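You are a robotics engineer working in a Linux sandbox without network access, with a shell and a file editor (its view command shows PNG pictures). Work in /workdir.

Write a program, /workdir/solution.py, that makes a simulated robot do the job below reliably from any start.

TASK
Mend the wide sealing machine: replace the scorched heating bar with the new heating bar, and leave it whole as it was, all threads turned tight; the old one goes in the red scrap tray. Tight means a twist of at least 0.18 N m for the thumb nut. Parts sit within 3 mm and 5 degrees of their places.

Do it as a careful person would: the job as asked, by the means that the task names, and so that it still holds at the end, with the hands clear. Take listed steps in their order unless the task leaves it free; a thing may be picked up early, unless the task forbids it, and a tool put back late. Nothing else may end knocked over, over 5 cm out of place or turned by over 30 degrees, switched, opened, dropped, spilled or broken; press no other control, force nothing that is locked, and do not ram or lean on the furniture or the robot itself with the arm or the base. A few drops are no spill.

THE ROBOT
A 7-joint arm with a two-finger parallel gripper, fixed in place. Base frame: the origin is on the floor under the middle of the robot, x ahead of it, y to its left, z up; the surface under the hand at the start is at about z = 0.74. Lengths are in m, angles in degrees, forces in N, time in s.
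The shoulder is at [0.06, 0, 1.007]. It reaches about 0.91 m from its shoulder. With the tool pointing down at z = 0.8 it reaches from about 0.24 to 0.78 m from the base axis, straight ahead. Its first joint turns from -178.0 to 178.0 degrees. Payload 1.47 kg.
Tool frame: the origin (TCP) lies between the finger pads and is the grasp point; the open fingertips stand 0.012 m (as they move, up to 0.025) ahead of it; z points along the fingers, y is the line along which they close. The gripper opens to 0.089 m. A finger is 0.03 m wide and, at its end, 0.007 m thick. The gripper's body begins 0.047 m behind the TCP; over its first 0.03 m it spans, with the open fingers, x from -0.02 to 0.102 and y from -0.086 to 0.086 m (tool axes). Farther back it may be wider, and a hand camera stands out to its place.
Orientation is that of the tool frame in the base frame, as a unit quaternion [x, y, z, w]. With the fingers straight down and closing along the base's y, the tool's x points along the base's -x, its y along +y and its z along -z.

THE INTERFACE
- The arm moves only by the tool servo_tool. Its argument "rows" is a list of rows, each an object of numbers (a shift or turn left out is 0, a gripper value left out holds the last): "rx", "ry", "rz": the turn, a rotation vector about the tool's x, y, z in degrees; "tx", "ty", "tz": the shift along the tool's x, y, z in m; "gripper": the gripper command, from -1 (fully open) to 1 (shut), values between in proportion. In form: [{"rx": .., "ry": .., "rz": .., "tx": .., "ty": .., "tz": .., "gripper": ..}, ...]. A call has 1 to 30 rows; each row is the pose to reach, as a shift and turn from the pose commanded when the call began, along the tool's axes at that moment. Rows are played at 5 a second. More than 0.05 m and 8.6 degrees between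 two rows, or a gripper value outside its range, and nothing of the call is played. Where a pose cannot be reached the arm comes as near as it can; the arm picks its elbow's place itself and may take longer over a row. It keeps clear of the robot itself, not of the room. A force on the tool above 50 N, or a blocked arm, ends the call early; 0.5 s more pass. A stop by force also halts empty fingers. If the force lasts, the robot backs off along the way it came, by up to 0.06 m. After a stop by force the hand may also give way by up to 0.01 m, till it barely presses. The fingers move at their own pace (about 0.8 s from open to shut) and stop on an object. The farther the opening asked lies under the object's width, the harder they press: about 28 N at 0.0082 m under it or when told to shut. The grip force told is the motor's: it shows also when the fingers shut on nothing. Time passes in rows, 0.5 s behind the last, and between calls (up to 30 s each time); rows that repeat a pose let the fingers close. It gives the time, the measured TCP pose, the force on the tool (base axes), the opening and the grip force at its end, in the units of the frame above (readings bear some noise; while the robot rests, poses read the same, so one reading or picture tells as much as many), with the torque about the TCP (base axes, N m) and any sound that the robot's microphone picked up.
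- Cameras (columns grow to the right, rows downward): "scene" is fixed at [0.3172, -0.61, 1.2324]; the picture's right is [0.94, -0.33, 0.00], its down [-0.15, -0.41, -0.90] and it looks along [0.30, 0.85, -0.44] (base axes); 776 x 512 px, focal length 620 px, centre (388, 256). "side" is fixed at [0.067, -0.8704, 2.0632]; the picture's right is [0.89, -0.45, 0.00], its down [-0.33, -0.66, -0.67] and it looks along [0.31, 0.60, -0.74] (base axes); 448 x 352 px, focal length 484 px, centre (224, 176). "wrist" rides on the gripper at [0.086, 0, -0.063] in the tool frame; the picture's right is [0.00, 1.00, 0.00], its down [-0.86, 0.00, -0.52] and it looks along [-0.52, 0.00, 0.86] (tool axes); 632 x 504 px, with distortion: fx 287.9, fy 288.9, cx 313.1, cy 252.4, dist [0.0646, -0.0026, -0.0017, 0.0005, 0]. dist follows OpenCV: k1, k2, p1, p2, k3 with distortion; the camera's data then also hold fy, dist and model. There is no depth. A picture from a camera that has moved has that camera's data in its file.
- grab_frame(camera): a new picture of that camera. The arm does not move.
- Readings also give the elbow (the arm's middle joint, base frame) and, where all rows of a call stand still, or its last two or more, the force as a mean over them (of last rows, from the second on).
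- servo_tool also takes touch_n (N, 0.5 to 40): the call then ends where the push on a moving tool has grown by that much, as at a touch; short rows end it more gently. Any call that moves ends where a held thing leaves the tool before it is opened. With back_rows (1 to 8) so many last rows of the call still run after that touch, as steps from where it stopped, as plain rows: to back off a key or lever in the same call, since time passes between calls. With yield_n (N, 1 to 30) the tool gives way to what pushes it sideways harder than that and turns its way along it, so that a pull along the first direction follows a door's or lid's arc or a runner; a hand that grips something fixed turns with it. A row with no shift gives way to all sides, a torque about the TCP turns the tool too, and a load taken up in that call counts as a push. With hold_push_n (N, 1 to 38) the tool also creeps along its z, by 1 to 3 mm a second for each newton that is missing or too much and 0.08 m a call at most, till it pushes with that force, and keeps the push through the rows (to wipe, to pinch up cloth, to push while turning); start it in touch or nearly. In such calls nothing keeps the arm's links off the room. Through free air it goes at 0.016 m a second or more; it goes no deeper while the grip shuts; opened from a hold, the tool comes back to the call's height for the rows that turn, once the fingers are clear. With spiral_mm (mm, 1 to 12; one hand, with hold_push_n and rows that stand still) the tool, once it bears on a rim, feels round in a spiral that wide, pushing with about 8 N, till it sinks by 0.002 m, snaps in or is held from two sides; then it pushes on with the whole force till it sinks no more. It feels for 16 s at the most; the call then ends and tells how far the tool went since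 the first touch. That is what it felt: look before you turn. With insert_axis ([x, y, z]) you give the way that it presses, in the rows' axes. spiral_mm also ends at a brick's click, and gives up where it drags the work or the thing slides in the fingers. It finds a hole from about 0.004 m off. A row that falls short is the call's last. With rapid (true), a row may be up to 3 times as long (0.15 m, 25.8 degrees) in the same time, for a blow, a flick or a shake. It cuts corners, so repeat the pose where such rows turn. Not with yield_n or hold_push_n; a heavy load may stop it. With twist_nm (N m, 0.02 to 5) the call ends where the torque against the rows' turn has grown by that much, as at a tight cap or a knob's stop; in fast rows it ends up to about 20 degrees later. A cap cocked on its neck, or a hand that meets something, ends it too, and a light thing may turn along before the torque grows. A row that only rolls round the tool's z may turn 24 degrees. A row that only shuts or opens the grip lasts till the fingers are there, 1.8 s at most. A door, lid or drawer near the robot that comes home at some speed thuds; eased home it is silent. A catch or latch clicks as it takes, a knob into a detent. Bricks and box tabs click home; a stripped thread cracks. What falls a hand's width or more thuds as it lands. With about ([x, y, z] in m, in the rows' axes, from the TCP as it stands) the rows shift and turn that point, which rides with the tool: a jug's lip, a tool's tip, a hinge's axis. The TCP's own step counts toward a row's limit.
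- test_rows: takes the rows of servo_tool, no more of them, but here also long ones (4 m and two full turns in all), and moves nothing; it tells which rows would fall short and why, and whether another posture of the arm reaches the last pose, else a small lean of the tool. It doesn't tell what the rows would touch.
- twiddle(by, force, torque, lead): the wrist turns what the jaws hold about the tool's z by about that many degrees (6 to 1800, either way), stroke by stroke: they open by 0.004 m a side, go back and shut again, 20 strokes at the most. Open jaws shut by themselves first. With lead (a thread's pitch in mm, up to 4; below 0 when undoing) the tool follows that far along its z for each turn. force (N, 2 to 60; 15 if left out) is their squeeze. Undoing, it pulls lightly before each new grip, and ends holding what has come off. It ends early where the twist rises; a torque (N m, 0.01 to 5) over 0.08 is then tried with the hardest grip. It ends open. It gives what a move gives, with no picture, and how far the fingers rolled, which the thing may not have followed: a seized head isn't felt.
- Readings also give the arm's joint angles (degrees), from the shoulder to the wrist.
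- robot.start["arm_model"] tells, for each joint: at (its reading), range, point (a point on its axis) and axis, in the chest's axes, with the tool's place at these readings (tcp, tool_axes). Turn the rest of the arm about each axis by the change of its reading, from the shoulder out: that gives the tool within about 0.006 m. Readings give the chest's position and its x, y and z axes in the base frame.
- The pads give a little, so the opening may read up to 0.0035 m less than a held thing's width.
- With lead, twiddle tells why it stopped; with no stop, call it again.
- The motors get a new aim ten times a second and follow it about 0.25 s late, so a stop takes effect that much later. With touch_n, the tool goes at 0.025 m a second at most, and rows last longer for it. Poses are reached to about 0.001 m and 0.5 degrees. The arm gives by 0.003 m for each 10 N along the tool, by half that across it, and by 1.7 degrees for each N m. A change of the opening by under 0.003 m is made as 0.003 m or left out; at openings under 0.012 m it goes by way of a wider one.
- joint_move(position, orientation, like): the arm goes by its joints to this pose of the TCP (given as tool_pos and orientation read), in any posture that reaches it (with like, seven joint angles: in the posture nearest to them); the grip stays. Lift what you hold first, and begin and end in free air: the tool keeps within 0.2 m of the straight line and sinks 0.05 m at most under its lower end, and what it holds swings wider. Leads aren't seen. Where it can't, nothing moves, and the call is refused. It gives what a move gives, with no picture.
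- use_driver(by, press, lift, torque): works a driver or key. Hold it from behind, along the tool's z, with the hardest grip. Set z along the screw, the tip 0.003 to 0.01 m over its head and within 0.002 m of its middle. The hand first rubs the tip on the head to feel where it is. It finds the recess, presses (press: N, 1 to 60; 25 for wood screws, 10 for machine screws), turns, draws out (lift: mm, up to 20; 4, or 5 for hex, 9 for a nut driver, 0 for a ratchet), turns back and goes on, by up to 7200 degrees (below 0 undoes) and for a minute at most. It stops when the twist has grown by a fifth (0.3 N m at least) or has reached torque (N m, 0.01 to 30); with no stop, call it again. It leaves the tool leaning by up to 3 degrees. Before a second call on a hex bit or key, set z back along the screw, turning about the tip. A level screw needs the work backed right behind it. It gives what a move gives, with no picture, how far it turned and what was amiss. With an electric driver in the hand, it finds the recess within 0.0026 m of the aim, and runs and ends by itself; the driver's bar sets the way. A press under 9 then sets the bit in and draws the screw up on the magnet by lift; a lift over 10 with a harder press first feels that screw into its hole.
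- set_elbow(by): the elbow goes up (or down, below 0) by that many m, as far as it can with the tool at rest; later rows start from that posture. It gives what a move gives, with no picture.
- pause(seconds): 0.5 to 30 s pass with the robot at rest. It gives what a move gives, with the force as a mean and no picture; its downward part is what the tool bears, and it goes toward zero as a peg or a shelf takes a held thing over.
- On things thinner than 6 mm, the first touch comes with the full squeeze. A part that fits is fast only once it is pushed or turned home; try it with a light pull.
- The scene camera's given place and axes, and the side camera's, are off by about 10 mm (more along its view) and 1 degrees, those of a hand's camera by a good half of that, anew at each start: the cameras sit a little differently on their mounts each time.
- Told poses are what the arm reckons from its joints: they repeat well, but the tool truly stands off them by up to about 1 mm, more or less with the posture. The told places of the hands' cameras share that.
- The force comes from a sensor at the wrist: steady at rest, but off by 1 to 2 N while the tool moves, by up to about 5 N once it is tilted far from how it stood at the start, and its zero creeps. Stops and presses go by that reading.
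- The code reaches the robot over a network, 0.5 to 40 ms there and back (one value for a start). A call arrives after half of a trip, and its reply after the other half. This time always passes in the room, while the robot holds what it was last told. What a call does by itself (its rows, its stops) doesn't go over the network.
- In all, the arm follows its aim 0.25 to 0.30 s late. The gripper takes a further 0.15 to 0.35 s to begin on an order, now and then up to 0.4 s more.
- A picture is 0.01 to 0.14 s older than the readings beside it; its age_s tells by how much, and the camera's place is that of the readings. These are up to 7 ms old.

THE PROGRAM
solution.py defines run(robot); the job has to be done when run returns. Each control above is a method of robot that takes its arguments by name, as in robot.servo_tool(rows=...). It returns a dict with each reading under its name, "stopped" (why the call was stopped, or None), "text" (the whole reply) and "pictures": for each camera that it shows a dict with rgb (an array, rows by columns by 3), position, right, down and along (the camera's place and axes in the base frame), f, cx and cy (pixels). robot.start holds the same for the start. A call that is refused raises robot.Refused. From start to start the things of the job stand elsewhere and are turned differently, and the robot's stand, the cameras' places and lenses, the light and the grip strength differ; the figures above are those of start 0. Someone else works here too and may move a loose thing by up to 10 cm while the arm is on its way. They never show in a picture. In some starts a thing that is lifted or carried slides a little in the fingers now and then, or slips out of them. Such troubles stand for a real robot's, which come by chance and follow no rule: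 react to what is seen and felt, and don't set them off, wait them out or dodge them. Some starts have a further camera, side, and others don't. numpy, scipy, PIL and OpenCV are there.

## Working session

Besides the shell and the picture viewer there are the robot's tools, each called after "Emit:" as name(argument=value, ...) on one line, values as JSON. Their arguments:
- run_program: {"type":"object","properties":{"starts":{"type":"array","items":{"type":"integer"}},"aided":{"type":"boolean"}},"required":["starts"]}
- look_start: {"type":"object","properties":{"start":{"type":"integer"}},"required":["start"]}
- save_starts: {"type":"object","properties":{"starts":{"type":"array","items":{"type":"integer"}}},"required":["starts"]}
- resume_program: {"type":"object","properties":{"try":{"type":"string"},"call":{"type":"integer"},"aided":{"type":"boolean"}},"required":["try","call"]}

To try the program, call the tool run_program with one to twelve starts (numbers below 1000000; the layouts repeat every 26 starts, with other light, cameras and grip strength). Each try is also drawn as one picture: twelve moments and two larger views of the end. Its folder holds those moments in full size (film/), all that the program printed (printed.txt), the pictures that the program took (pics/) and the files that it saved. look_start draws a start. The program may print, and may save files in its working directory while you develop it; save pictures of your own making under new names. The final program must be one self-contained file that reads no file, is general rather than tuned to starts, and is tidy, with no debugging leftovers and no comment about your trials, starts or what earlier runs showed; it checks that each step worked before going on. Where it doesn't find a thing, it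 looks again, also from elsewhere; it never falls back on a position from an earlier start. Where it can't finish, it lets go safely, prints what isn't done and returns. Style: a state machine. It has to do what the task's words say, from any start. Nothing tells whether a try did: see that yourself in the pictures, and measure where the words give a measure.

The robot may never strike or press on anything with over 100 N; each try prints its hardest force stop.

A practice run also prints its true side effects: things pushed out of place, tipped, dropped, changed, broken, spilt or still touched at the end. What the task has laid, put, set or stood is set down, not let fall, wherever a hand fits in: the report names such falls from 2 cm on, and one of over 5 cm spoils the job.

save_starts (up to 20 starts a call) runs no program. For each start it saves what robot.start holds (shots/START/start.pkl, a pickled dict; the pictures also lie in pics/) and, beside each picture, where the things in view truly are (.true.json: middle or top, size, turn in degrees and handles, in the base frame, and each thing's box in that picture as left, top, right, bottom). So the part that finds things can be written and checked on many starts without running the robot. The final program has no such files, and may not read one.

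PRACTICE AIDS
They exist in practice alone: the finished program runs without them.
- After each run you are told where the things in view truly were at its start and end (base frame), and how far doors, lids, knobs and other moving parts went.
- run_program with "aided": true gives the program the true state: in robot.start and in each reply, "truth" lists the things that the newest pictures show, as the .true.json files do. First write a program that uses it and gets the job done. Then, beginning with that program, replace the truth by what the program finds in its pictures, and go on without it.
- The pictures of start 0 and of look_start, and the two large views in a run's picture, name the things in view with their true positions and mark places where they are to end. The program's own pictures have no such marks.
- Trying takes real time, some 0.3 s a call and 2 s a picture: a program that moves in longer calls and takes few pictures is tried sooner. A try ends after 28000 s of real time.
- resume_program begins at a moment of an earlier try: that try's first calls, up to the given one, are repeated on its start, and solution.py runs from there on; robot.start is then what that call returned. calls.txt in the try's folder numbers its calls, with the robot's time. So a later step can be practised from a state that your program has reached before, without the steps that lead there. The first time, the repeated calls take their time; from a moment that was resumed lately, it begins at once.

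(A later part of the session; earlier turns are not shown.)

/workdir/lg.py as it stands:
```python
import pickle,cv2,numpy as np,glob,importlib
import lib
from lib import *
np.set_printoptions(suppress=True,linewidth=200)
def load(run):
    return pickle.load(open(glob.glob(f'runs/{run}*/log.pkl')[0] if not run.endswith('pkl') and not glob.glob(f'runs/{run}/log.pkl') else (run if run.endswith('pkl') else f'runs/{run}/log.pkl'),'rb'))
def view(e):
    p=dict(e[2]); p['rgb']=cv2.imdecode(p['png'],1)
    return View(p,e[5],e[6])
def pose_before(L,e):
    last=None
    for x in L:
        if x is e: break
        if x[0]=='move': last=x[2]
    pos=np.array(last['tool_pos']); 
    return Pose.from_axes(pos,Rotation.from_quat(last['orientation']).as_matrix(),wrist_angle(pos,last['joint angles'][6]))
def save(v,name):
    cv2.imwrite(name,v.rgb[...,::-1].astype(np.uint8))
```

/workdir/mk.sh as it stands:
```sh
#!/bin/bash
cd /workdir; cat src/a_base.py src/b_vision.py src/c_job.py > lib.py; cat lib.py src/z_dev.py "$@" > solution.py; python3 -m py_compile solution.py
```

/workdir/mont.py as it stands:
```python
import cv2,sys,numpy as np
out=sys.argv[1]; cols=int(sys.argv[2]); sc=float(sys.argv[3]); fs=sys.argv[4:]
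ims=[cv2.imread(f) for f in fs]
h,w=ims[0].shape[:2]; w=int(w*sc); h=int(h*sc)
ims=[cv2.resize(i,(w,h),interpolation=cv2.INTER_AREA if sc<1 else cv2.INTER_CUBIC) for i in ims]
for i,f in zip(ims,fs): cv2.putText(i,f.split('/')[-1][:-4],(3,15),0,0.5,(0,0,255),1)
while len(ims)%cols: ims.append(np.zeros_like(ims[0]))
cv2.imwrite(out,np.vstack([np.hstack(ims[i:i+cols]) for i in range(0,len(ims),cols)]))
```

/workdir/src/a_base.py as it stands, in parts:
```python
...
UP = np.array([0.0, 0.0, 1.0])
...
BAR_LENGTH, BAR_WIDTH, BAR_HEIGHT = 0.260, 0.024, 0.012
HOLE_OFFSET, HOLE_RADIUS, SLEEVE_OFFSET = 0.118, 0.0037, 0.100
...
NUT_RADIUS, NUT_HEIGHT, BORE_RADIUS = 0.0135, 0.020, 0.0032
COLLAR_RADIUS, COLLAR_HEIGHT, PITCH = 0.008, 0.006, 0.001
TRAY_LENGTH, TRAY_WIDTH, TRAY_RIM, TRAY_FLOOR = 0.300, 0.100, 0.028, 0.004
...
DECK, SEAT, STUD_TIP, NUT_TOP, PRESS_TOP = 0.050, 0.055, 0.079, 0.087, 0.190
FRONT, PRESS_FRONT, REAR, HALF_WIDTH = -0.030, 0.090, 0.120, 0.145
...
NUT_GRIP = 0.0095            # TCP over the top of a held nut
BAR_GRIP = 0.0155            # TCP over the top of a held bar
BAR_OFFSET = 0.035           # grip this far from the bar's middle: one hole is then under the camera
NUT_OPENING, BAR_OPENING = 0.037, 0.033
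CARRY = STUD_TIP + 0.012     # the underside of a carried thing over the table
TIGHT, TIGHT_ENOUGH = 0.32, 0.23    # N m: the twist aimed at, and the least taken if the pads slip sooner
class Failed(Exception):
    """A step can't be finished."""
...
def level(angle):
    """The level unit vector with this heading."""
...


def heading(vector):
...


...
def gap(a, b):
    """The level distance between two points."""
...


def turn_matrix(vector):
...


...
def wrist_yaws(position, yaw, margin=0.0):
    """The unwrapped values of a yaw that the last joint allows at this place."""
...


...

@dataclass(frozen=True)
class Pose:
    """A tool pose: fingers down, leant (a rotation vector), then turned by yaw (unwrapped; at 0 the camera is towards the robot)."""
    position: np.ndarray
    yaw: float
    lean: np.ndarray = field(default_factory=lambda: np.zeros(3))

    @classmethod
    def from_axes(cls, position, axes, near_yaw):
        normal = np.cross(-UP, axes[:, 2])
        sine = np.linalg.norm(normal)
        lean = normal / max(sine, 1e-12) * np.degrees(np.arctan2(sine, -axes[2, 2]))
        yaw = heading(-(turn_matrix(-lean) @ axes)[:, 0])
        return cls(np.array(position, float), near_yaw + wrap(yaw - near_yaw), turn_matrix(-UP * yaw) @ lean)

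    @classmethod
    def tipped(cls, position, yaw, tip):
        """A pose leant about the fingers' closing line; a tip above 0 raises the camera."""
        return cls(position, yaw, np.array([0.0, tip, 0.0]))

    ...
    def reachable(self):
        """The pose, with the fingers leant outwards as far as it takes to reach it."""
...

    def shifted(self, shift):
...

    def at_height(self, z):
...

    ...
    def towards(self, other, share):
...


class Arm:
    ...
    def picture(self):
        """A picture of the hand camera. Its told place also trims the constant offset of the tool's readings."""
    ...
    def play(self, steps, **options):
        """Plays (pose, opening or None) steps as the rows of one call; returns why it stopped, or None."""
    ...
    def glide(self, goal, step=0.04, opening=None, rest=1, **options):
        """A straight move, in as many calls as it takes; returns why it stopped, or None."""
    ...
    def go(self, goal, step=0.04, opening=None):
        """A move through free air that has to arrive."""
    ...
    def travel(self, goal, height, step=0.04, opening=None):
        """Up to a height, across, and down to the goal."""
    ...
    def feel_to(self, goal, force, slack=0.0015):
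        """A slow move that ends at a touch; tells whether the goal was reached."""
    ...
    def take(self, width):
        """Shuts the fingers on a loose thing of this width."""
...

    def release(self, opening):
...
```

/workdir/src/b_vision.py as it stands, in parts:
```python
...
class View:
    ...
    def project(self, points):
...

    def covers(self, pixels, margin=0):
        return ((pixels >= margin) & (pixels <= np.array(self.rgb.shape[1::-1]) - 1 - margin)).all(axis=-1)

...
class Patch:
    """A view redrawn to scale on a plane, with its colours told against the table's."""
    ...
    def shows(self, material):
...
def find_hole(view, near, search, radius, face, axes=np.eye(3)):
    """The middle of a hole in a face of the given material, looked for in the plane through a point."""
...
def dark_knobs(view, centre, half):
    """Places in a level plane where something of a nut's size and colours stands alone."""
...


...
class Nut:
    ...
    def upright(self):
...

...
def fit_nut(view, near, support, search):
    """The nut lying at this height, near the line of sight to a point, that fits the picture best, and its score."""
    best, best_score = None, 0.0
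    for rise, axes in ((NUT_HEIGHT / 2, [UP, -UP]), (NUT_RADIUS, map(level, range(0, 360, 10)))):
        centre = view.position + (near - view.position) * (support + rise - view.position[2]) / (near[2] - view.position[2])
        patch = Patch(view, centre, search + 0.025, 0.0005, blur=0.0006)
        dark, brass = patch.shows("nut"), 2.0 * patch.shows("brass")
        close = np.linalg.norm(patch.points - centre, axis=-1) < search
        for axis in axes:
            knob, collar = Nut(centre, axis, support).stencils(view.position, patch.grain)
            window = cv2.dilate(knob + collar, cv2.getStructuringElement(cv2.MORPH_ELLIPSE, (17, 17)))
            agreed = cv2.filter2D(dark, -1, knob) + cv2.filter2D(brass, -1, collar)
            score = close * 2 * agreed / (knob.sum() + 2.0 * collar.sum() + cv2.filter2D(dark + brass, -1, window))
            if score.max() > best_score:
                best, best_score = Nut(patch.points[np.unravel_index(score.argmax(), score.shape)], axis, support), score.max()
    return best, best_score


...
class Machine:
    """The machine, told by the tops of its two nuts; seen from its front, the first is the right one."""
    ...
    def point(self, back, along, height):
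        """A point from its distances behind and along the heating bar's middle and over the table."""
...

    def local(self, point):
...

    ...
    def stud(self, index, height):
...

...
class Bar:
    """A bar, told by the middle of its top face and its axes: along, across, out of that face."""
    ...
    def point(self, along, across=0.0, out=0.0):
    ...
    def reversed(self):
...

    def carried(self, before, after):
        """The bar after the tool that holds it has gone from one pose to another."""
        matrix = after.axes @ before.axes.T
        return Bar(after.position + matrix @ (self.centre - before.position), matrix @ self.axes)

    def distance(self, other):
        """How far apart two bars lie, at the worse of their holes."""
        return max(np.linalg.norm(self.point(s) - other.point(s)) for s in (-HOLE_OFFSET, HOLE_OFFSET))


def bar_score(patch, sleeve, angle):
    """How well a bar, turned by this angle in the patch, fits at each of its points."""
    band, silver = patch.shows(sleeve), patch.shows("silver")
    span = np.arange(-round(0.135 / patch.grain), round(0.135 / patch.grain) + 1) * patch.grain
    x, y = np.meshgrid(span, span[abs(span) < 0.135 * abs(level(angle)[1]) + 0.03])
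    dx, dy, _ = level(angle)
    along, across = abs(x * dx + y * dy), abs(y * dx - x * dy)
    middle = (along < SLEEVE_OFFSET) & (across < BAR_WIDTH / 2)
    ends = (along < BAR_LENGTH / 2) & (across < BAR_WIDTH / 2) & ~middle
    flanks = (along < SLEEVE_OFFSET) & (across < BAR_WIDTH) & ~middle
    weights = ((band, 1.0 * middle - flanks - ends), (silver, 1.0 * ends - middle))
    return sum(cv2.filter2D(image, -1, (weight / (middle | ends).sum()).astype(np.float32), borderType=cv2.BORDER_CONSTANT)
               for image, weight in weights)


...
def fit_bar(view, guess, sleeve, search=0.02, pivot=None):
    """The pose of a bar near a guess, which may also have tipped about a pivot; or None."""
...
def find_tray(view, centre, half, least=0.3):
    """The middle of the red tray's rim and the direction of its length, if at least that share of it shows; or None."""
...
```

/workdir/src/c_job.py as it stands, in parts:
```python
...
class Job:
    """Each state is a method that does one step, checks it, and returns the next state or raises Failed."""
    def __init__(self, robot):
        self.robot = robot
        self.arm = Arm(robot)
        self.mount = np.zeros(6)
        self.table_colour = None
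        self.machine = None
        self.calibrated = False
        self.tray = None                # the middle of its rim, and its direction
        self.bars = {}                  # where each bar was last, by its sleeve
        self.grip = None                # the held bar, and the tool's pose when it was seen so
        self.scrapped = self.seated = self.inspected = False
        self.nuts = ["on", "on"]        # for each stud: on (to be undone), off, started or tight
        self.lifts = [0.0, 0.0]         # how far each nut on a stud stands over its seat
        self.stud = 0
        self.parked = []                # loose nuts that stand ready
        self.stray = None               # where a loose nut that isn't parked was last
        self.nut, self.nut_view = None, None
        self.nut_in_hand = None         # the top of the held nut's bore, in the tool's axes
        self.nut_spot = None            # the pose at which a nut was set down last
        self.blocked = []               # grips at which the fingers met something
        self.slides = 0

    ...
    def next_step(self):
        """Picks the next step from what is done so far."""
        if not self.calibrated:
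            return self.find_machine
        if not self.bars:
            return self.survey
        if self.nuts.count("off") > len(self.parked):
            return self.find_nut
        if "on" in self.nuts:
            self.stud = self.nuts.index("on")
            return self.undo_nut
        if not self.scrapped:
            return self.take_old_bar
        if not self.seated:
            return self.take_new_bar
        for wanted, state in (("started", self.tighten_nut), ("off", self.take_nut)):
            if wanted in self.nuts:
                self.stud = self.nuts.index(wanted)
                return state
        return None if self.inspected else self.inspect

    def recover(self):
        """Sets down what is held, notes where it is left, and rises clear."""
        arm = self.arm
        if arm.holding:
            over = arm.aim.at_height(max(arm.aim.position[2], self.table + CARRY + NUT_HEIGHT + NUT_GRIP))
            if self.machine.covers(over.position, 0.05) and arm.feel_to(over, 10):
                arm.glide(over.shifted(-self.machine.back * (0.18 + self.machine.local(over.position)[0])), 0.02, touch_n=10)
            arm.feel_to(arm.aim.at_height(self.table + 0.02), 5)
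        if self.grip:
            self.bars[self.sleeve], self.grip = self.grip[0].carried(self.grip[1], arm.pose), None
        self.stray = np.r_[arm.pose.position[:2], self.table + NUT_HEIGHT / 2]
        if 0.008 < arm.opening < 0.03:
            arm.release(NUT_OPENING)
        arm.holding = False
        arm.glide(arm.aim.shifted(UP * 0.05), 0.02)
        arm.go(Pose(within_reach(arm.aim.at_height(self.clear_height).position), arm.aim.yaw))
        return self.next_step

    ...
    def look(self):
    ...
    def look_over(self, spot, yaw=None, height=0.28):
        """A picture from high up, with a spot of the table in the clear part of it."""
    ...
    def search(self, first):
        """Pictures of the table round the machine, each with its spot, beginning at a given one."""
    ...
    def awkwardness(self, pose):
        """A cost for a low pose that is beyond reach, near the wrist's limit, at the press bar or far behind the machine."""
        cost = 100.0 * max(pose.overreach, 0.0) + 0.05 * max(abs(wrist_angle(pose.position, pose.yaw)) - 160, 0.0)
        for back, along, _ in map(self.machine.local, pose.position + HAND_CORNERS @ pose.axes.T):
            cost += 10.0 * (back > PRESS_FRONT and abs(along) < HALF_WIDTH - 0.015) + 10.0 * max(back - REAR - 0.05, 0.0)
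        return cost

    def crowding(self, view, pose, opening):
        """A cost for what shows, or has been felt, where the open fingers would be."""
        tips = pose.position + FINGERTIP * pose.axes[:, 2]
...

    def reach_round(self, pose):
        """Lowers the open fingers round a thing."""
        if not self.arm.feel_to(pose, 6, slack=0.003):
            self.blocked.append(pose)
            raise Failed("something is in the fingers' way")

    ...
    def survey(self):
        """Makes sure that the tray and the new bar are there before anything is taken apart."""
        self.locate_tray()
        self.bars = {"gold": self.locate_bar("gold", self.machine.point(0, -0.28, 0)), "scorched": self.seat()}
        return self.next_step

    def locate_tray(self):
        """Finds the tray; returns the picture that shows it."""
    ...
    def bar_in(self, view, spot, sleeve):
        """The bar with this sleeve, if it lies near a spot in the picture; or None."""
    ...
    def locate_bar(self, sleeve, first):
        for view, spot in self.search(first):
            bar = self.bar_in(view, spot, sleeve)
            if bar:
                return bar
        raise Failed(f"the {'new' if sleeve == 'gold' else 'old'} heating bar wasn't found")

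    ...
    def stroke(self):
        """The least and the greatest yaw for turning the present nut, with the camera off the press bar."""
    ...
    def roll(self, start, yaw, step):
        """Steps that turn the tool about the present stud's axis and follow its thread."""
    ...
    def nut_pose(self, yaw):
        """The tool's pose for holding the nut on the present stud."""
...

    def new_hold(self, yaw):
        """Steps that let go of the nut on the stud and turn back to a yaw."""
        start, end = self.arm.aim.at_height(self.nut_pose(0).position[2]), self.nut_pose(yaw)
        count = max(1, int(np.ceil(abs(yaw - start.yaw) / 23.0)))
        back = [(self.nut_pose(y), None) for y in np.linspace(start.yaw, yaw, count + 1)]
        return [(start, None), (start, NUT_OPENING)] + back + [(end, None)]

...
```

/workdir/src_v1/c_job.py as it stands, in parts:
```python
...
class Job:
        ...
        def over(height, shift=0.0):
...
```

```bash
cd /workdir && python3 - <<'EOF'
s=open('src/c_job.py').read()
s=s[:s.index("    def new_hold(self, yaw):")]
s=s.replace('''        self.nut, self.nut_view = None, None
        self.nut_in_hand = None         # the top of the held nut's bore, in the tool's axes
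        self.nut_spot = None            # the pose at which a nut was set down last
''','''        self.nut = self.nut_view = None     # the stray nut as found, and its picture
        self.nut_in_hand = None         # the top of the held nut's bore, in the tool's axes
        self.nut_spot = None            # where a nut was set down last, and the way in which the table is free there
''')
s=s.replace('''            cost += 10.0 * (back > PRESS_FRONT and abs(along) < HALF_WIDTH - 0.015) + 10.0 * max(back - REAR - 0.05, 0.0)
        return cost
''','''            cost += 10.0 * (back > PRESS_FRONT and abs(along) < HALF_WIDTH - 0.015) + 10.0 * max(back - REAR - 0.05, 0.0)
        for x, y, z in (self.machine.tops - pose.position) @ pose.axes:
            cost += 3.0 * (-0.03 < x < 0.12 and abs(y) < 0.06 and z < -0.045)
        return cost
''')
s=s.replace('''"""A cost for a low pose that is beyond reach, near the wrist's limit, at the press bar or far behind the machine."""''','''"""A cost for a low pose: beyond reach, near the wrist's limit, at the press bar, far behind, or down on a stud."""''')
s=s.replace('''    def reach_round(self, pose):''','''    def approach(self, goal, opening):
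        """Takes the empty hand to a pose: straight if that is close by, else over everything."""
        near = gap(goal.position, self.arm.aim.position) < 0.09 and abs(goal.yaw - self.arm.aim.yaw) < 20
        self.arm.travel(goal, goal.position[2] if near else self.clear_height, opening=opening)

    def carry(self, goal, clearance):
        """Takes the held thing to a pose by way of the machine's front, where it has room to turn."""
        arm, machine = self.arm, self.machine
        height = goal.position[2] - self.table
        arm.go(replace(arm.aim.at_height(goal.position[2]), lean=goal.lean).reachable(), 0.015)
        if gap(goal.position, arm.aim.position) > 0.05 or abs(goal.yaw - arm.aim.yaw) > 20:
            for pose in (arm.aim, goal):
                back, along, _ = machine.local(pose.position)
                if back > -clearance:
                    arm.go(Pose(machine.point(-clearance, along, height), pose.yaw, goal.lean), 0.025)
        arm.go(goal, 0.025)

    def reach_round(self, pose):''')
s+='''    def reach_stud(self, yaw):
        """Brings the fingers round the nut on the present stud, unless they are there."""
        pose = self.nut_pose(yaw)
        if np.linalg.norm(self.arm.pose.position - pose.position) < 0.008:
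            return
        self.approach(pose.shifted(UP * 0.035), NUT_OPENING)
        if find_hole(self.look(), pose.position - UP * NUT_GRIP, 0.01, BORE_RADIUS, "nut") is None:
            if self.lifts[self.stud] > THREAD - 0.002:
                self.nuts[self.stud] = "off"
            raise Failed("no thumb nut shows on its stud")
        self.reach_round(pose)

    def new_hold(self, yaw):
        """Steps that let go of the nut on the stud and turn back to a yaw."""
        start = self.arm.aim.at_height(self.nut_pose(yaw).position[2])
        count = max(1, int(np.ceil(abs(yaw - start.yaw) / 23.0)))
        back = [(self.nut_pose(y), None) for y in np.linspace(start.yaw, yaw, count + 1)]
        return [(start, None), (start, NUT_OPENING)] + back + back[-1:]

    def screw(self, yaw, step, before=(), rest=0, **options):
        """After some steps, if any, turns the gripped nut to a yaw; returns why that stopped, or None."""
        arm = self.arm
        start = before[-1][0] if before else arm.aim
        turn = self.roll(start, yaw, step)
        stopped = arm.play(list(before) + turn + turn[-1:] * rest, **options)
        if not arm.grips(2 * NUT_RADIUS):
            raise Failed("the fingers lost the thumb nut")
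        self.lifts[self.stud] = min(self.lifts[self.stud] + PITCH * (arm.aim.yaw - start.yaw) / 360, THREAD + 0.001)
        return stopped

    def comes_off(self):
        """A light pull on the held nut; tells whether it followed. The pull is left on."""
        z = self.arm.pose.position[2]
        self.arm.play([(self.arm.aim.at_height(z + 0.003), None)] * 2)
        return self.arm.pose.position[2] - z > 0.0013

    def undo_nut(self):
        first, last = self.stroke()
        self.reach_stud(first)
        for _ in range(40):
            self.screw(last, 23.0, before=self.new_hold(first) + [(self.nut_pose(first), 0.0)])
            if self.comes_off() and self.comes_off():
                self.nuts[self.stud], self.arm.holding = "off", True
                return self.park_nut
        raise Failed("the thumb nut doesn't come off")

    def start_nut(self):
        """Puts the held nut on its stud, and turns it till it holds against a light pull."""
        arm = self.arm
        last, first = self.stroke()
        on_tip = Pose(self.machine.stud(self.stud, STUD_TIP + NUT_HEIGHT), first)
        self.carry(on_tip.shifted(UP * (CARRY - STUD_TIP) - on_tip.axes @ self.nut_in_hand), 0.0)
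        bore = self.held_bore()
        if (bore is None or np.linalg.norm(bore - self.nut_in_hand) > 0.0008) and self.slides < 3:
            print("start_nut: the nut has slid in the fingers")
            self.slides += 1
            return self.park_nut
        on_tip = on_tip.shifted(-on_tip.axes @ (self.nut_in_hand if bore is None else bore))
        arm.go(on_tip.shifted(UP * 0.003), 0.004)
        arm.feel_to(on_tip.shifted(-UP * 0.01), 4)
        if on_tip.position[2] - arm.pose.position[2] < 0.003:
            arm.play([(arm.aim, None)] * 10, hold_push_n=5, spiral_mm=4)
        if on_tip.position[2] - arm.pose.position[2] < 0.003:
            raise Failed("the thumb nut doesn't go on its stud")
        for _ in range(4):
            self.screw(last, 12.0, hold_push_n=4)
            self.lifts[self.stud] = arm.pose.position[2] - on_tip.position[2] + STUD_TIP + NUT_HEIGHT - NUT_TOP
            if not self.comes_off():
                self.nuts[self.stud], arm.holding, self.slides = "started", False, 0
                return self.tighten_nut
            arm.play(self.roll(arm.aim, first, 23.0))
        raise Failed("the thumb nut doesn't catch its thread")

    def tighten_nut(self):
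        """Runs the nut down till it bears on the bar."""
        last, first = self.stroke()
        self.reach_stud(first)
        for _ in range(40):
            self.arm.play(self.new_hold(first) + [(self.nut_pose(first), 0.0)])
            if self.screw(last, 20.0, twist_nm=0.15):
                return self.snug_nut
        self.nuts[self.stud], self.lifts[self.stud] = "on", THREAD
        raise Failed("the thumb nut turns without getting tight")

    def snug_nut(self):
        """Turns the nut on in small steps, reading the twist at rest, and lets go with the twist still on."""
        arm = self.arm
        last, first = self.stroke()
        arm.play(self.new_hold(first))
        zero, twists = arm.twist, [0.0]
        arm.play([(arm.aim, 0.0)])
        while twists[-1] < TIGHT and arm.aim.yaw > last + 8:
            self.screw(arm.aim.yaw - np.clip((TIGHT - twists[-1]) / 0.025, 2.0, 8.0), 4.0, rest=2)
            twists.append(arm.twist - zero)
            if first - arm.aim.yaw > 40 and max(twists) < 0.08:
                return self.tighten_nut
            if len(twists) > 4 and min(twists[-4:]) > TIGHT_ENOUGH and twists[-1] < twists[-4] + 0.01:
                break
        arm.release(NUT_OPENING)
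        if twists[-1] < TIGHT_ENOUGH:
            raise Failed("the thumb nut isn't tight yet")
        if self.lifts[self.stud] > 0.002:
            self.nuts[self.stud] = "on"
            raise Failed("the thumb nut binds before it is home")
        print(f"Thumb nut {self.stud + 1} is tight at {twists[-1]:.2f} N m.")
        self.nuts[self.stud] = "tight"
        arm.go(self.nut_pose(arm.aim.yaw).shifted(UP * 0.04))
        return self.next_step

    # ------------------------------------------------------------------ loose nuts

    def free_spot(self, view, wanted, span=0.0):
        """A bare spot in front of the machine, near a wanted one and bare for a span along the machine; and its merit."""
        patch = Patch(view, wanted, 0.27, 0.003, np.c_[self.machine.along, self.machine.back, UP])
        room = cv2.distanceTransform(np.pad(patch.shows("table").astype(np.uint8), 1), cv2.DIST_L2, 3)[1:-1, 1:-1] * patch.grain
        room = np.min([np.roll(room, -round(shift / patch.grain), axis=1) for shift in np.linspace(0.0, span, 7)], axis=0)
        merit = np.minimum(room, 0.045) - 0.1 * np.linalg.norm(patch.points - wanted, axis=-1)
        merit[((patch.points - wanted) @ self.machine.back > 0.004) | (room < 0.03)] = -np.inf
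        return patch.points[np.unravel_index(merit.argmax(), merit.shape)], merit.max()

    def lift_nut(self):
        if not self.arm.feel_to(self.arm.aim.at_height(self.table + CARRY + NUT_HEIGHT + NUT_GRIP), 8):
            raise Failed("the thumb nut is caught on something")

    def set_nut_down(self, spot, yaw, free_way=None):
        """Takes the lifted nut to a spot and sets it down there."""
        arm = self.arm
        rest = Pose(spot + UP * (NUT_HEIGHT + NUT_GRIP), yaw)
        self.carry(rest.shifted(UP * CARRY), 0.07)
        arm.go(rest.shifted(UP * 0.014), 0.02)
        arm.feel_to(rest.shifted(-UP * 0.003), 3.5)
        arm.release(NUT_OPENING)
        arm.go(rest.shifted(UP * 0.04), 0.02)
        self.stray, self.nut_spot = spot + UP * NUT_HEIGHT / 2, (spot, free_way)

    def park_nut(self):
        """Stands the held nut in front of the machine."""
        wanted, yaw = self.machine.point(PARKING, 0.07 * (2 * self.stud - 1), 0), self.machine.yaw + 90 + 180 * self.stud
        self.lift_nut()
        self.carry(Pose(wanted + UP * (CARRY + NUT_HEIGHT + NUT_GRIP), yaw), 0.07)
        spot, merit = self.free_spot(self.look(), wanted)
        if np.isinf(merit):
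            raise Failed("there is no room to set a thumb nut down")
        self.set_nut_down(spot, yaw)
        return self.find_nut

    def nut_in(self, view, near, search, least):
        """The stray nut, if it shows near the line of sight to a point; or None."""
        known = self.parked + [top for top, state in zip(self.machine.tops, self.nuts) if state != "off"]
        best, best_score = None, least
        for support in (0.0, BAR_HEIGHT, DECK, SEAT + BAR_HEIGHT, SEAT + BAR_HEIGHT + THREAD):
            place = view.towards(near, self.table + support + NUT_HEIGHT / 2)
            if self.machine.covers(place, 0.01) if support >= DECK else not self.machine.covers(place, -0.01):
                nut, score = fit_nut(view, place, self.table + support, search)
                score -= 0.03 * (support not in (0.0, DECK))
                if score > best_score and all(gap(nut.centre, other) > 0.02 for other in known):
                    best, best_score = nut, score
        return best

    def examine(self, place):
        """Looks straight down on a place from near; tells whether the stray nut lies there."""
        above = np.r_[place[:2], self.table + 0.13 + DECK * self.machine.covers(place)]
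        yaws = self.arm.aim.yaw + np.arange(-330, 331, 30)
        poses = [Pose(above + 0.07 * level(yaw), yaw) for yaw in yaws]
        pose = min(poses, key=lambda p: self.awkwardness(p) + 0.001 * abs(p.yaw - self.arm.aim.yaw))
        if self.awkwardness(pose) > 5:
            return False
        self.approach(pose.reachable(), 0.06)
        self.nut_view = self.look()
        self.nut = self.nut_in(self.nut_view, place, 0.02, 0.7)
        return self.nut is not None

    def find_nut(self):
        """Looks for a loose nut that isn't parked, first where one was last."""
        if self.examine(self.stray):
            return self.sort_nut
        for view, spot in self.search(self.stray):
            knobs = dark_knobs(view, np.r_[spot[:2], self.table + 0.012], 0.3)
            for knob in sorted(knobs, key=lambda k: gap(k, self.stray)):
                nut = self.nut_in(view, knob, 0.012, 0.6)
                if nut and self.examine(nut.centre):
                    return self.sort_nut
        raise Failed("a thumb nut wasn't found")

    def sort_nut(self):
        """Decides what the found nut needs: nothing, a turn towards upright, or a better place first."""
        nut = self.nut
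        self.stray = nut.centre
        if self.nut_spot and gap(nut.centre, self.nut_spot[0]) < 0.015 and nut.support < self.table + DECK:
            free_way = self.nut_spot[1]
            if nut.upright:
                self.parked.append(np.r_[nut.centre[:2], self.table + NUT_HEIGHT])
                self.nut_spot = None
                return self.next_step
            if free_way is not None and (not nut.on_side or nut.axis @ free_way > 0.9):
                return self.turn_nut
        return self.move_nut

    def turning_place(self):
        """A spot where a nut can be turned over, and the way in which the table is free for the hand's camera."""
        wanted = self.machine.point(PARKING, 0, 0)
        view = self.look_over(wanted, self.machine.yaw + 180, 0.33)
        places = [(*self.free_spot(view, wanted, 0.12 * side), side * self.machine.along) for side in (-1, 1)]
        spot, merit, free_way = max(places, key=lambda place: place[1])
        if np.isinf(merit):
            raise Failed("there is no room to turn a thumb nut over")
        return spot, free_way

    def move_nut(self):
        """Takes the stray nut as it lies, to be parked or to be turned over."""
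        nut, view = self.nut, self.nut_view
        spot, free_way = (None, None) if nut.upright else self.turning_place()
        position = np.r_[nut.centre[:2], nut.support + NUT_HEIGHT + NUT_GRIP]
        yaws = heading(nut.axis) + np.array([0, 180]) if nut.on_side else np.arange(0, 360, 15)
        poses = [Pose(position, y) for yaw in yaws for y in wrist_yaws(position, yaw)]
        pose = min(poses, key=lambda p: self.crowding(view, p, NUT_OPENING) + self.awkwardness(p) + 0.001 * abs(p.yaw - 180))
        if self.awkwardness(pose) > 5:
            raise Failed("a thumb nut lies out of reach")
        self.approach(pose.shifted(UP * 0.03), NUT_OPENING)
        self.reach_round(pose)
        self.arm.take(2 * NUT_RADIUS)
        if nut.upright:
            return self.park_nut
        self.lift_nut()
        yaw = heading(free_way) + pose.yaw - heading(nut.axis) if nut.on_side else heading(-free_way)
        self.set_nut_down(spot, wrist_yaws(spot, yaw)[0], free_way)
        return self.find_nut

    def turn_nut(self):
        """Gives the nut a quarter turn, from upside down onto its side, or from there to upright."""
        arm, nut = self.arm, self.nut
        yaw = wrist_yaws(nut.centre, heading(-(nut.axis if nut.on_side else self.nut_spot[1])))[0]
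        before, after = (NUT_RADIUS, NUT_HEIGHT / 2) if nut.on_side else (NUT_HEIGHT / 2, NUT_RADIUS)

        def pinch(height, tip):
            pose = Pose.tipped(np.r_[nut.centre[:2], self.table + height], yaw, tip)
            return pose.shifted(-pose.axes @ NUT_PINCH)

        def swing(height, first, last):
            arm.play([(pinch(height, tip), None) for tip in np.r_[np.linspace(first, last, 11), last]])

        self.approach(pinch(before + 0.04, 0), NUT_OPENING)
        swing(before + 0.04, 0, -32)
        self.reach_round(pinch(before, -32))
        arm.take(2 * NUT_RADIUS)
        arm.go(pinch(before + 0.015, -32), 0.008)
        swing(before + 0.015, -32, 48)
        arm.feel_to(pinch(after - 0.002, 48), 4)
        arm.release(NUT_OPENING)
        arm.go(pinch(after + 0.04, 48), 0.01)
        swing(after + 0.04, 48, 0)
        return self.find_nut

    def held_bore(self):
        """The top of the held nut's bore in the tool's axes, taken to be as deep in the fingers as at first; or None."""
        view, pose = self.look(), self.arm.pose
        bore = find_hole(view, pose.position + pose.axes @ self.nut_in_hand, 0.008, BORE_RADIUS, "nut")
        return None if bore is None else pose.axes.T @ (bore - pose.position)

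    def take_nut(self):
        """Takes the parked nut that is nearest to the present stud."""
        arm = self.arm
        self.parked.sort(key=lambda top: -gap(top, self.machine.tops[self.stud]))
        self.stray = top = self.parked.pop()
        yaw = self.machine.yaw + 90 + 180 * self.stud
        self.approach(Pose(top + UP * 0.04, yaw), NUT_OPENING)
        top = find_hole(self.look(), top, 0.008, BORE_RADIUS, "nut")
        if top is None:
            raise Failed("a thumb nut has gone from its place")
        self.reach_round(Pose(top + UP * NUT_GRIP, yaw))
        arm.take(2 * NUT_RADIUS)
        self.nut_in_hand = arm.pose.axes.T @ (top - arm.pose.position)
        bore = self.held_bore()
        if bore is None:
            raise Failed("the thumb nut doesn't stand straight in the fingers")
        self.nut_in_hand = bore
        return self.start_nut

    # ------------------------------------------------------------------ the bars

    @property
    def sleeve(self):
        """The sleeve of the bar whose turn it is."""
        return "gold" if self.scrapped else "scorched"

    def seat(self):
        """A bar in its place on the machine."""
        return Bar.lying(self.machine.point(0, 0, SEAT + BAR_HEIGHT), self.machine.along)

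    def destination(self):
        """The bar whose turn it is, at carrying height over where it is to go."""
        return (self.seat() if self.scrapped else Bar.lying(*self.tray)).at_height(self.table + CARRY + BAR_HEIGHT)

    def best_way(self, grip, target):
        """The easier way round of putting a bar, held so, at a target: its cost, the bar as it then lies, and the tool's pose."""
        ways = []
        for lying in (target, target.reversed()):
            pose = grip.pose_for(lying)
            for yaw in wrist_yaws(pose.position, pose.yaw):
                turned = replace(pose, yaw=yaw)
                ways.append((self.awkwardness(turned) + 0.001 * abs(yaw - grip.pose.yaw), lying, turned))
        return min(ways, key=lambda way: way[0])

    def choose_grip(self, view, bar):
        """The freest way of holding a bar that also gets it to its destination."""
        target, grips = self.destination(), []
        for lying, offset, tip in product((bar, bar.reversed()), np.arange(0.02, 0.081, 0.005), (0, -8, 8, -15, 15, -22, 22)):
            axes = lying.axes * [1.0, -1.0, -1.0] @ turn_matrix([0.0, tip, 0.0])
            pose = Pose.from_axes(lying.point(offset, 0, BAR_GRIP) + 0.00015 * abs(tip) * UP, axes, 180.0)
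            for yaw in wrist_yaws(pose.position, pose.yaw):
                grip = Grip(lying, replace(pose, yaw=yaw))
                cost = 10.0 * abs(offset - BAR_OFFSET) + 0.03 * abs(tip) + self.crowding(view, grip.pose, BAR_OPENING)
                cost += self.awkwardness(grip.pose) + self.awkwardness(grip.pose.at_height(target.centre[2] + BAR_GRIP))
                grips.append((cost + self.best_way(grip, target)[0], grip))
        return min(grips, key=lambda grip: grip[0])[1]

    def take_bar(self):
        """Finds the bar whose turn it is, takes it and lifts it clear."""
        arm = self.arm
        if not self.scrapped:
            self.locate_tray()
        bar, view = self.locate_bar(self.sleeve, self.bars[self.sleeve].centre)
        self.bars[self.sleeve] = bar
        grip = self.choose_grip(view, bar)
        self.approach(grip.pose.shifted(UP * 0.075).reachable(), BAR_OPENING)
        for height in (0.025, 0.0):
            bar = fit_bar(self.look(), grip.bar, self.sleeve)
            if bar is None or bar.distance(grip.bar) > 0.015:
                raise Failed("the heating bar isn't where it was")
            grip = Grip(bar, grip.pose_for(bar))
            self.reach_round(grip.pose.shifted(UP * height))
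        arm.take(BAR_WIDTH)
        self.grip = Grip(bar, arm.pose)
        self.held_bar()
        if not arm.feel_to(arm.aim.shifted(UP * (CARRY - SEAT)), 10):
            raise Failed("the heating bar is caught on something")
        return self.seat_new_bar if self.scrapped else self.scrap_old_bar

    def held_bar(self, view=None):
        """The held bar's pose now, from a new picture."""
        view, pose = view or self.look(), self.arm.pose
        bar = fit_bar(view, self.grip.bar_at(pose), self.sleeve, 0.03, pose.position)
        if bar is None:
            raise Failed("the heating bar doesn't show in the fingers")
        self.grip = Grip(bar, pose)
        return bar

    def carry_bar(self):
        """Takes the held bar over its destination; returns how it is to lie there."""
        offset = gap(self.held_bar().centre, self.arm.pose.position)
        _, target, pose = self.best_way(self.grip, self.destination())
        self.carry(pose.reachable(), 0.07 + offset)
        return target

    def let_bar_go(self):
        arm = self.arm
        self.bars[self.sleeve], self.grip = self.grip.bar_at(arm.pose), None
        arm.release(BAR_OPENING)
        arm.go(arm.aim.shifted(UP * 0.05).reachable(), 0.02)

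    def scrap_old_bar(self):
        arm = self.arm
        for _ in range(4):
            target = self.carry_bar()
            view = self.look()
            self.held_bar(view)
            self.tray = find_tray(view, self.tray[0], 0.3, least=0.1) or self.tray
            if min(target.distance(way) for way in (self.destination(), self.destination().reversed())) > 0.012:
                continue
            rest = self.grip.pose_for(target.at_height(self.table + TRAY_FLOOR + BAR_HEIGHT)).reachable()
            arm.go(rest.shifted(UP * (TRAY_RIM + 0.01)).reachable(), 0.02)
            if arm.feel_to(rest.shifted(-UP * 0.003), 5, slack=0.012):
                self.let_bar_go()
                self.scrapped = self.old_bar_in_tray()
                if not self.scrapped:
                    raise Failed("the old bar doesn't lie in the tray")
                return self.next_step
        raise Failed("the old bar doesn't go down into the tray")

    def old_bar_in_tray(self):
        view = self.locate_tray()
        middle, direction = self.tray
        bar = self.bar_in(view, middle, "scorched")
        if bar is None:
            return False
        self.bars["scorched"] = bar
        ends = (np.array([bar.point(s * BAR_LENGTH / 2) for s in (-1, 1)]) - middle) @ Bar.lying(middle, direction).axes
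        return bool((abs(ends[:, :2]) < [TRAY_LENGTH / 2 + 0.003, TRAY_WIDTH / 2]).all() and (ends[:, 2] < 0.002).all())

    def line_up(self, target):
        """Brings the held bar to a pose, as nearly as the joints allow; each try comes from the same side."""
        arm = self.arm
        bias, twist = np.zeros(3), 0.0
        for _ in range(6):
            goal = self.grip.pose_for(target)
            goal = replace(goal, position=goal.position + bias, yaw=goal.yaw + twist)
            arm.go(replace(goal, position=goal.position + [-0.003, 0.003, 0.004], yaw=goal.yaw + 1.5), 0.01)
            arm.play([(goal, None)] * 2)
            bar = self.held_bar()
            if bar.distance(target) < 0.0015 and all(gap(bar.point(s), target.point(s)) < 0.0005 for s in (-HOLE_OFFSET, HOLE_OFFSET)):
                return
            reached, wanted = arm.pose, self.grip.pose_for(target)
            bias = np.clip(bias + 0.7 * (wanted.position - reached.position), -0.002, 0.002)
            twist = np.clip(twist + 0.7 * (wanted.yaw - reached.yaw), -1.0, 1.0)

    def seat_new_bar(self):
        """Gets both holes of the held bar over the studs' tips."""
        arm = self.arm
        target = self.carry_bar()
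        self.held_bar()
        on_tips = self.table + STUD_TIP + BAR_HEIGHT
        for along, across in ((0, 0), (0, 0), (0.001, 0), (-0.001, 0), (0, 0.001), (0, -0.001)):
            self.line_up(Bar(target.point(along, across), target.axes).at_height(on_tips + 0.003))
            start = arm.aim
            arm.glide(start.shifted(-UP * 0.009), 0.0015, touch_n=10)
            bar = self.held_bar()
            if all(bar.point(s)[2] < on_tips - 0.003 for s in (-HOLE_OFFSET, HOLE_OFFSET)):
                return self.lower_new_bar
            arm.go(start.shifted(UP * 0.008), 0.004)
            self.held_bar()
        raise Failed("the new bar doesn't go on the studs")

    def lower_new_bar(self):
        """Slides the bar down the studs, lets go, and looks whether it is home."""
        arm, bar = self.arm, self.grip.bar
        seat = min((self.seat(), self.seat().reversed()), key=bar.distance)
        arm.feel_to(arm.aim.shifted(UP * (seat.centre[2] - bar.centre[2] - 0.003)), 6)
        self.let_bar_go()
        bar = fit_bar(self.look(), seat, "gold")
        if bar is None or bar.distance(seat) > 0.002:
            raise Failed("the new bar isn't home")
        self.seated = True
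        return self.next_step


def run(robot):
    Job(robot).run()
'''
s=s.replace('''        if not self.scrapped:
            return self.take_old_bar
        if not self.seated:
            return self.take_new_bar
''','''        if not (self.scrapped and self.seated):
            return self.take_bar
''')
s=s.replace("self.grip[0].carried(self.grip[1], arm.pose), None","self.grip.bar_at(arm.pose), None")
s=s.replace("        self.grip = None                # the held bar, and the tool's pose when it was seen so\n","        self.grip = None\n")
s=s.replace('''self.locate_bar("gold", self.machine.point(0, -0.28, 0)), "scorched"''','''self.locate_bar("gold", self.machine.point(0, -0.28, 0))[0], "scorched"''')
s=s.replace('''        for view, spot in self.search(first):
            bar = self.bar_in(view, spot, sleeve)
            if bar:
                return bar
''','''        """The bar with this sleeve, and a picture from over it."""
        for view, spot in self.search(first):
            bar = self.bar_in(view, spot, sleeve)
            if bar and gap(bar.centre, spot) > 0.05:
                view = self.look_over(bar.centre)
                bar = fit_bar(view, bar, sleeve)
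            if bar:
                return bar, view
''')
open('src/c_job.py','w').write(s)

v=open('src/b_vision.py').read()
a=v.index("    def carried(self, before, after):"); b=v.index("    def distance(self, other):")
v=v[:a]+v[b:]
v=v.replace('''def bar_score(patch, sleeve, angle):''','''@dataclass(frozen=True)
class Grip:
    """A bar and the pose of the tool that holds it, at one moment."""
    bar: Bar
    pose: Pose

    def bar_at(self, pose):
        """The bar once the tool has gone to another pose."""
        matrix = pose.axes @ self.pose.axes.T
        return Bar(pose.position + matrix @ (self.bar.centre - self.pose.position), matrix @ self.bar.axes)

    def pose_for(self, target):
        """The tool's pose that puts the bar at a target."""
        matrix = target.axes @ self.bar.axes.T
        return Pose.from_axes(target.centre + matrix @ (self.pose.position - self.bar.centre), matrix @ self.pose.axes, self.pose.yaw)


def bar_score(patch, sleeve, angle):''')
v=v.replace('''    def covers(self, pixels, margin=0):''','''    def towards(self, point, z):
        """Where the line of sight to a point is at a height."""
        return self.position + (point - self.position) * (z - self.position[2]) / (point[2] - self.position[2])

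    def covers(self, pixels, margin=0):''')
v=v.replace("centre = view.position + (near - view.position) * (support + rise - view.position[2]) / (near[2] - view.position[2])","centre = view.towards(near, support + rise)")
open('src/b_vision.py','w').write(v)

a=open('src/a_base.py').read()
a=a.replace("COLLAR_RADIUS, COLLAR_HEIGHT, PITCH = 0.008, 0.006, 0.001","COLLAR_RADIUS, COLLAR_HEIGHT, PITCH, THREAD = 0.008, 0.006, 0.001, 0.006")
a=a.replace("NUT_OPENING, BAR_OPENING =","NUT_PINCH = np.array([0.002, 0.0, 0.0225])    # the middle of a nut that is being turned over, in the tool's axes\nPARKING = -0.11              # loose nuts stand this far behind the bar's place\nNUT_OPENING, BAR_OPENING =")
open('src/a_base.py','w').write(a)
EOF
cat > src/z_dev.py <<'EOF'


# ---- development wrapper
import pickle as _pk, time as _tm, os as _os, traceback as _tb, base64 as _b64, copy as _copy
class _Spy:
    def __init__(s,robot):
        s.r=robot; s.start=robot.start; s.Refused=robot.Refused; s.n=0; s.log=[]; s.truth=robot.start.get('truth',[]); s.job=None; s.reply=robot.start
    def servo_tool(s,**kw):
        s.n+=1; L=s.reply=s.r.servo_tool(**kw); s.truth=L.get('truth',s.truth)
        known={'stopped','text','time_s','tool_pos','orientation','ft_force','ft_torque','grip_width','finger_force','joint angles','elbow','chest position','chest axes','truth','pictures','mean force',"joints allow a turn about the tool's z of",'the tool went since the first touch'}
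        extra={k:v for k,v in L.items() if k not in known and not k.startswith('stopped')}
        st=L['stopped']
        if extra or (st and not any(w in st for w in ('as much as was asked','amount asked','sank and bears'))): print('   !!',s.n,L['time_s'],L['tool_pos'],L['grip_width'],(st or '')[:70],extra or '')
        s.log.append(('move',s.n,{k:v for k,v in L.items() if k not in('pictures','text')},{k:v for k,v in kw.items() if k!='rows'}))
        return L
    def grab_frame(s,**kw):
        s.n+=1; L=s.r.grab_frame(**kw); s.truth=L.get('truth',s.truth)
        p=dict(L['pictures'][kw['camera']]); p['png']=cv2.imencode('.png',p.pop('rgb'))[1]
        import sys
        f=sys._getframe(1); names=[]
        while f and len(names)<5: names.append(f.f_code.co_name); f=f.f_back
        s.log.append(('pic',s.n,p,names,L.get('truth'),s.job.mount.copy(),s.job.table_colour,s.job.machine and s.job.machine.tops.copy()))
        return L
    def __getattr__(s,k):
        s.n+=1; return getattr(s.r,k)
_STATES='find_machine calibrate survey undo_nut park_nut find_nut move_nut turn_nut take_nut start_nut tighten_nut snug_nut take_bar scrap_old_bar seat_new_bar lower_new_bar inspect recover'.split()
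def _enc(o):
    if isinstance(o,(Pose,Bar,Grip,Nut,Machine)): return ('@',type(o).__name__,{k:_enc(v) for k,v in vars(o).items()})
    if isinstance(o,View): return None
    if isinstance(o,dict): return {k:_enc(v) for k,v in o.items()}
    if isinstance(o,(list,tuple)): return type(o)(_enc(v) for v in o)
    return _copy.deepcopy(o)
def _dec(o):
    if isinstance(o,tuple) and len(o)==3 and isinstance(o[0],str) and o[0]=='@': return globals()[o[1]](**{k:_dec(v) for k,v in o[2].items()})
    if isinstance(o,dict): return {k:_dec(v) for k,v in o.items()}
    if isinstance(o,(list,tuple)): return type(o)(_dec(v) for v in o)
    return o
def _snap(job):
    return _enc({'job':{k:v for k,v in vars(job).items() if k not in ('robot','arm') and not callable(v)},'arm':{k:v for k,v in vars(job.arm).items() if k not in ('robot',)} | {'reply':{k:v for k,v in job.arm.reply.items() if k not in ('pictures','text')}}})
def _restore(job,spy,blob):
    n,name,d=_pk.loads(_b64.b64decode(blob)); d=_dec(d)
    vars(job).update(d['job']); vars(job.arm).update(d['arm']); spy.n=n
    return name
def run(robot):
    t0=_tm.time()
    spy=_Spy(robot); job=Job(spy); spy.job=job; spy.line=[]
    np.set_printoptions(suppress=True,linewidth=200)
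    for n in _STATES:
        def mk(f,n=n):
            def g(*a,**k):
                spy.log.append(('state',spy.n,n,_snap(job))); spy.line.append(f'{n}@{spy.n}')
                return f(*a,**k)
            g.__name__=n; return g
        setattr(job,n,mk(getattr(job,n)))
    try:
        _dev(job,spy)
    except Exception:
        print(_tb.format_exc())
    _pk.dump(spy.log,open('log.pkl','wb'))
    open('states.txt','w').write(' '.join(spy.line)+'\n')
    print('real',round(_tm.time()-t0),'calls',spy.n,'sim',spy.reply.get('time_s'))
def _first(job,name):
    orig=job.next_step; todo=[getattr(job,name)]
    def next_step():
        return todo.pop() if todo else orig()
    job.next_step=next_step
def _dev(job,spy):
    job.run()
EOF
./mk.sh && cat > t3.py <<'EOF'
from lg import *
import time
L=load('013_start0')
class R:
    start=None
def mkjob(e):
    j=Job.__new__(Job); j.mount=e[5]; j.table_colour=e[6]; j.machine=Machine(e[7]); j.parked=[]; j.nuts=['off','off']; j.blocked=[]; return j
for e in L:
    if e[0]=='pic' and 'dist' in e[2]:
        v=view(e); j=mkjob(e)
        tr=[t for t in (e[4] or []) if t['name']=='thumb nut' and t['centre'][1]>0.12]
        if not tr: continue
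        c=np.array(tr[0]['centre']); t0=time.time()
        out=[]
        for sup in (0,0.012):
            n,s=fit_nut(v,c+[0.005,-0.004,0],j.table+sup,0.02)
            out.append((np.round((n.centre-c)*1000,1),n.axis.round(2),round(float(s),2)) if n else None)
        ks=dark_knobs(v,np.r_[c[:2],j.table+0.012],0.3)
        print(e[1],round(v.position[2]-j.table,3),tr[0]['yaw'],tr[0]['tilt'],out[0],out[1][2],round(time.time()-t0,2),[(round(gap(k,c),3),(lambda n:n is not None)(j.nut_in(v,k,0.012,0.6))) for k in ks])
EOF
python3 t3.py
```

```text
4 0.314 119.0 180 (array([ 0. ,  1.5, -0.2]), array([-0., -0., -1.]), 0.88) 0.85 0.58 [(0.249, True), (0.002, True), (0.325, False), (0.276, False), (0.302, True)]
6 0.183 119.0 180 (array([ 0. ,  1.5, -0.2]), array([-0., -0., -1.]), 0.9) 0.85 0.59 [(0.002, True), (0.311, True), (0.262, True), (0.309, False)]
8 0.122 119.0 180 (array([-0.5,  1.5, -0.2]), array([-0., -0., -1.]), 0.91) 0.79 0.62 [(0.002, True), (0.232, True), (0.325, True), (0.159, False)]
16 0.145 163.0 100 (array([ -0.7,  -1.1, -10.7]), array([-0., -1.,  0.]), 0.84) 0.8 0.63 [(0.073, True), (0.072, True), (0.041, True), (0.038, True), (0.006, True)]
21 0.135 -180.0 90 (array([-0.5,  0.9, -0.7]), array([-0., -1.,  0.]), 0.86) 0.79 0.57 [(0.071, True), (0.068, True), (0.007, True), (0.043, True), (0.038, True)]
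25 0.123 -180.0 90 (array([ 0. ,  0.6, -0.7]), array([-0., -1.,  0.]), 0.89) 0.78 0.55 [(0.003, True), (0.244, True), (0.328, False), (0.199, True)]
27 0.183 -180.0 90 (array([-0.5,  1.6, -0.7]), array([-0., -1.,  0.]), 0.9) 0.82 0.57 [(0.002, True), (0.269, True), (0.301, True), (0.303, False), (0.201, True), (0.27, True), (0.31, False)]
29 0.314 -180.0 90 (array([ 0. ,  1.1, -0.7]), array([-0., -1.,  0.]), 0.89) 0.86 0.55 [(0.246, True), (0.002, True), (0.325, True), (0.282, True)]
31 0.183 -180.0 90 (array([-0.1,  1.1, -0.7]), array([-0., -1.,  0.]), 0.92) 0.86 0.53 [(0.002, True), (0.27, True), (0.289, True), (0.245, True), (0.251, True), (0.337, True)]
33 0.183 -180.0 90 (array([-0.1,  1. , -0.7]), array([-0., -1.,  0.]), 0.93) 0.86 0.52 [(0.0, True), (0.314, True), (0.259, True), (0.409, True), (0.264, True), (0.296, True), (0.217, True), (0.338, True)]
35 0.183 -180.0 90 (array([-0.5,  0.4, -0.7]), array([-0., -1.,  0.]), 0.89) 0.82 0.59 [(0.234, True), (0.002, True), (0.321, True), (0.338, True), (0.174, True), (0.272, True), (0.289, True), (0.163, True), (0.409, True), (0.217, True), (0.204, True)]
44 0.148 -108.0 10 (array([ -1. ,  -0.7, -17.2]), array([0., 0., 1.]), 0.83) 0.87 0.52 [(0.068, True), (0.066, True), (0.015, True), (0.015, True)]
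49 0.134 -107.0 0 (array([-0.5,  1. , -0.2]), array([0., 0., 1.]), 0.93) 0.87 0.53 [(0.071, True), (0.067, True), (0.008, True)]
53 0.123 -107.0 0 (array([ 0. ,  2. , -0.2]), array([0., 0., 1.]), 0.93) 0.82 0.55 [(0.0, True), (0.205, True), (0.259, True)]
55 0.183 -107.0 0 (array([ 0.5,  2. , -0.2]), array([0., 0., 1.]), 0.95) 0.89 0.55 [(0.002, True), (0.266, True), (0.315, True), (0.23, True)]
57 0.314 -107.0 0 (array([ 0.5,  1.5, -0.2]), array([0., 0., 1.]), 0.96) 0.92 0.53 [(0.0, True), (0.247, True), (0.32, True), (0.327, True)]
```

```bash
cd /workdir && cat > t3.py <<'EOF'
from lg import *
import time,lib
def mkjob(e):
    j=Job.__new__(Job); j.mount=e[5]; j.table_colour=e[6]; j.machine=Machine(e[7]); j.parked=[]; j.nuts=['off','off']; j.blocked=[]; return j
_f=lib.fit_nut; S=[]
def f(*a):
    r=_f(*a); S.append(r[1]); return r
lib.fit_nut=f
L=load('013_start0')
ims=[]
for e in L:
    if e[0]=='pic' and e[1] in (4,29,33,35,57,49):
        v=view(e); j=mkjob(e)
        im=v.rgb[...,::-1].astype(np.uint8).copy()
        ks=dark_knobs(v,np.r_[0.41,0.23,j.table+0.012],0.3)
        for k in ks:
            S.clear(); n=j.nut_in(v,k,0.012,0.3)
            p=v.project(k).astype(int); cv2.circle(im,tuple(p),4,(0,0,255),1); cv2.putText(im,f'{max(S or [0]):.2f}',tuple(p+[6,0]),0,0.5,(0,255,255),1)
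        cv2.imwrite(f'v/k{e[1]}.png',im); ims.append(f'v/k{e[1]}.png')
import os; os.system('python3 mont.py v/m.png 3 1 '+' '.join(ims))
EOF
python3 t3.py
```

```text
(no output)
```

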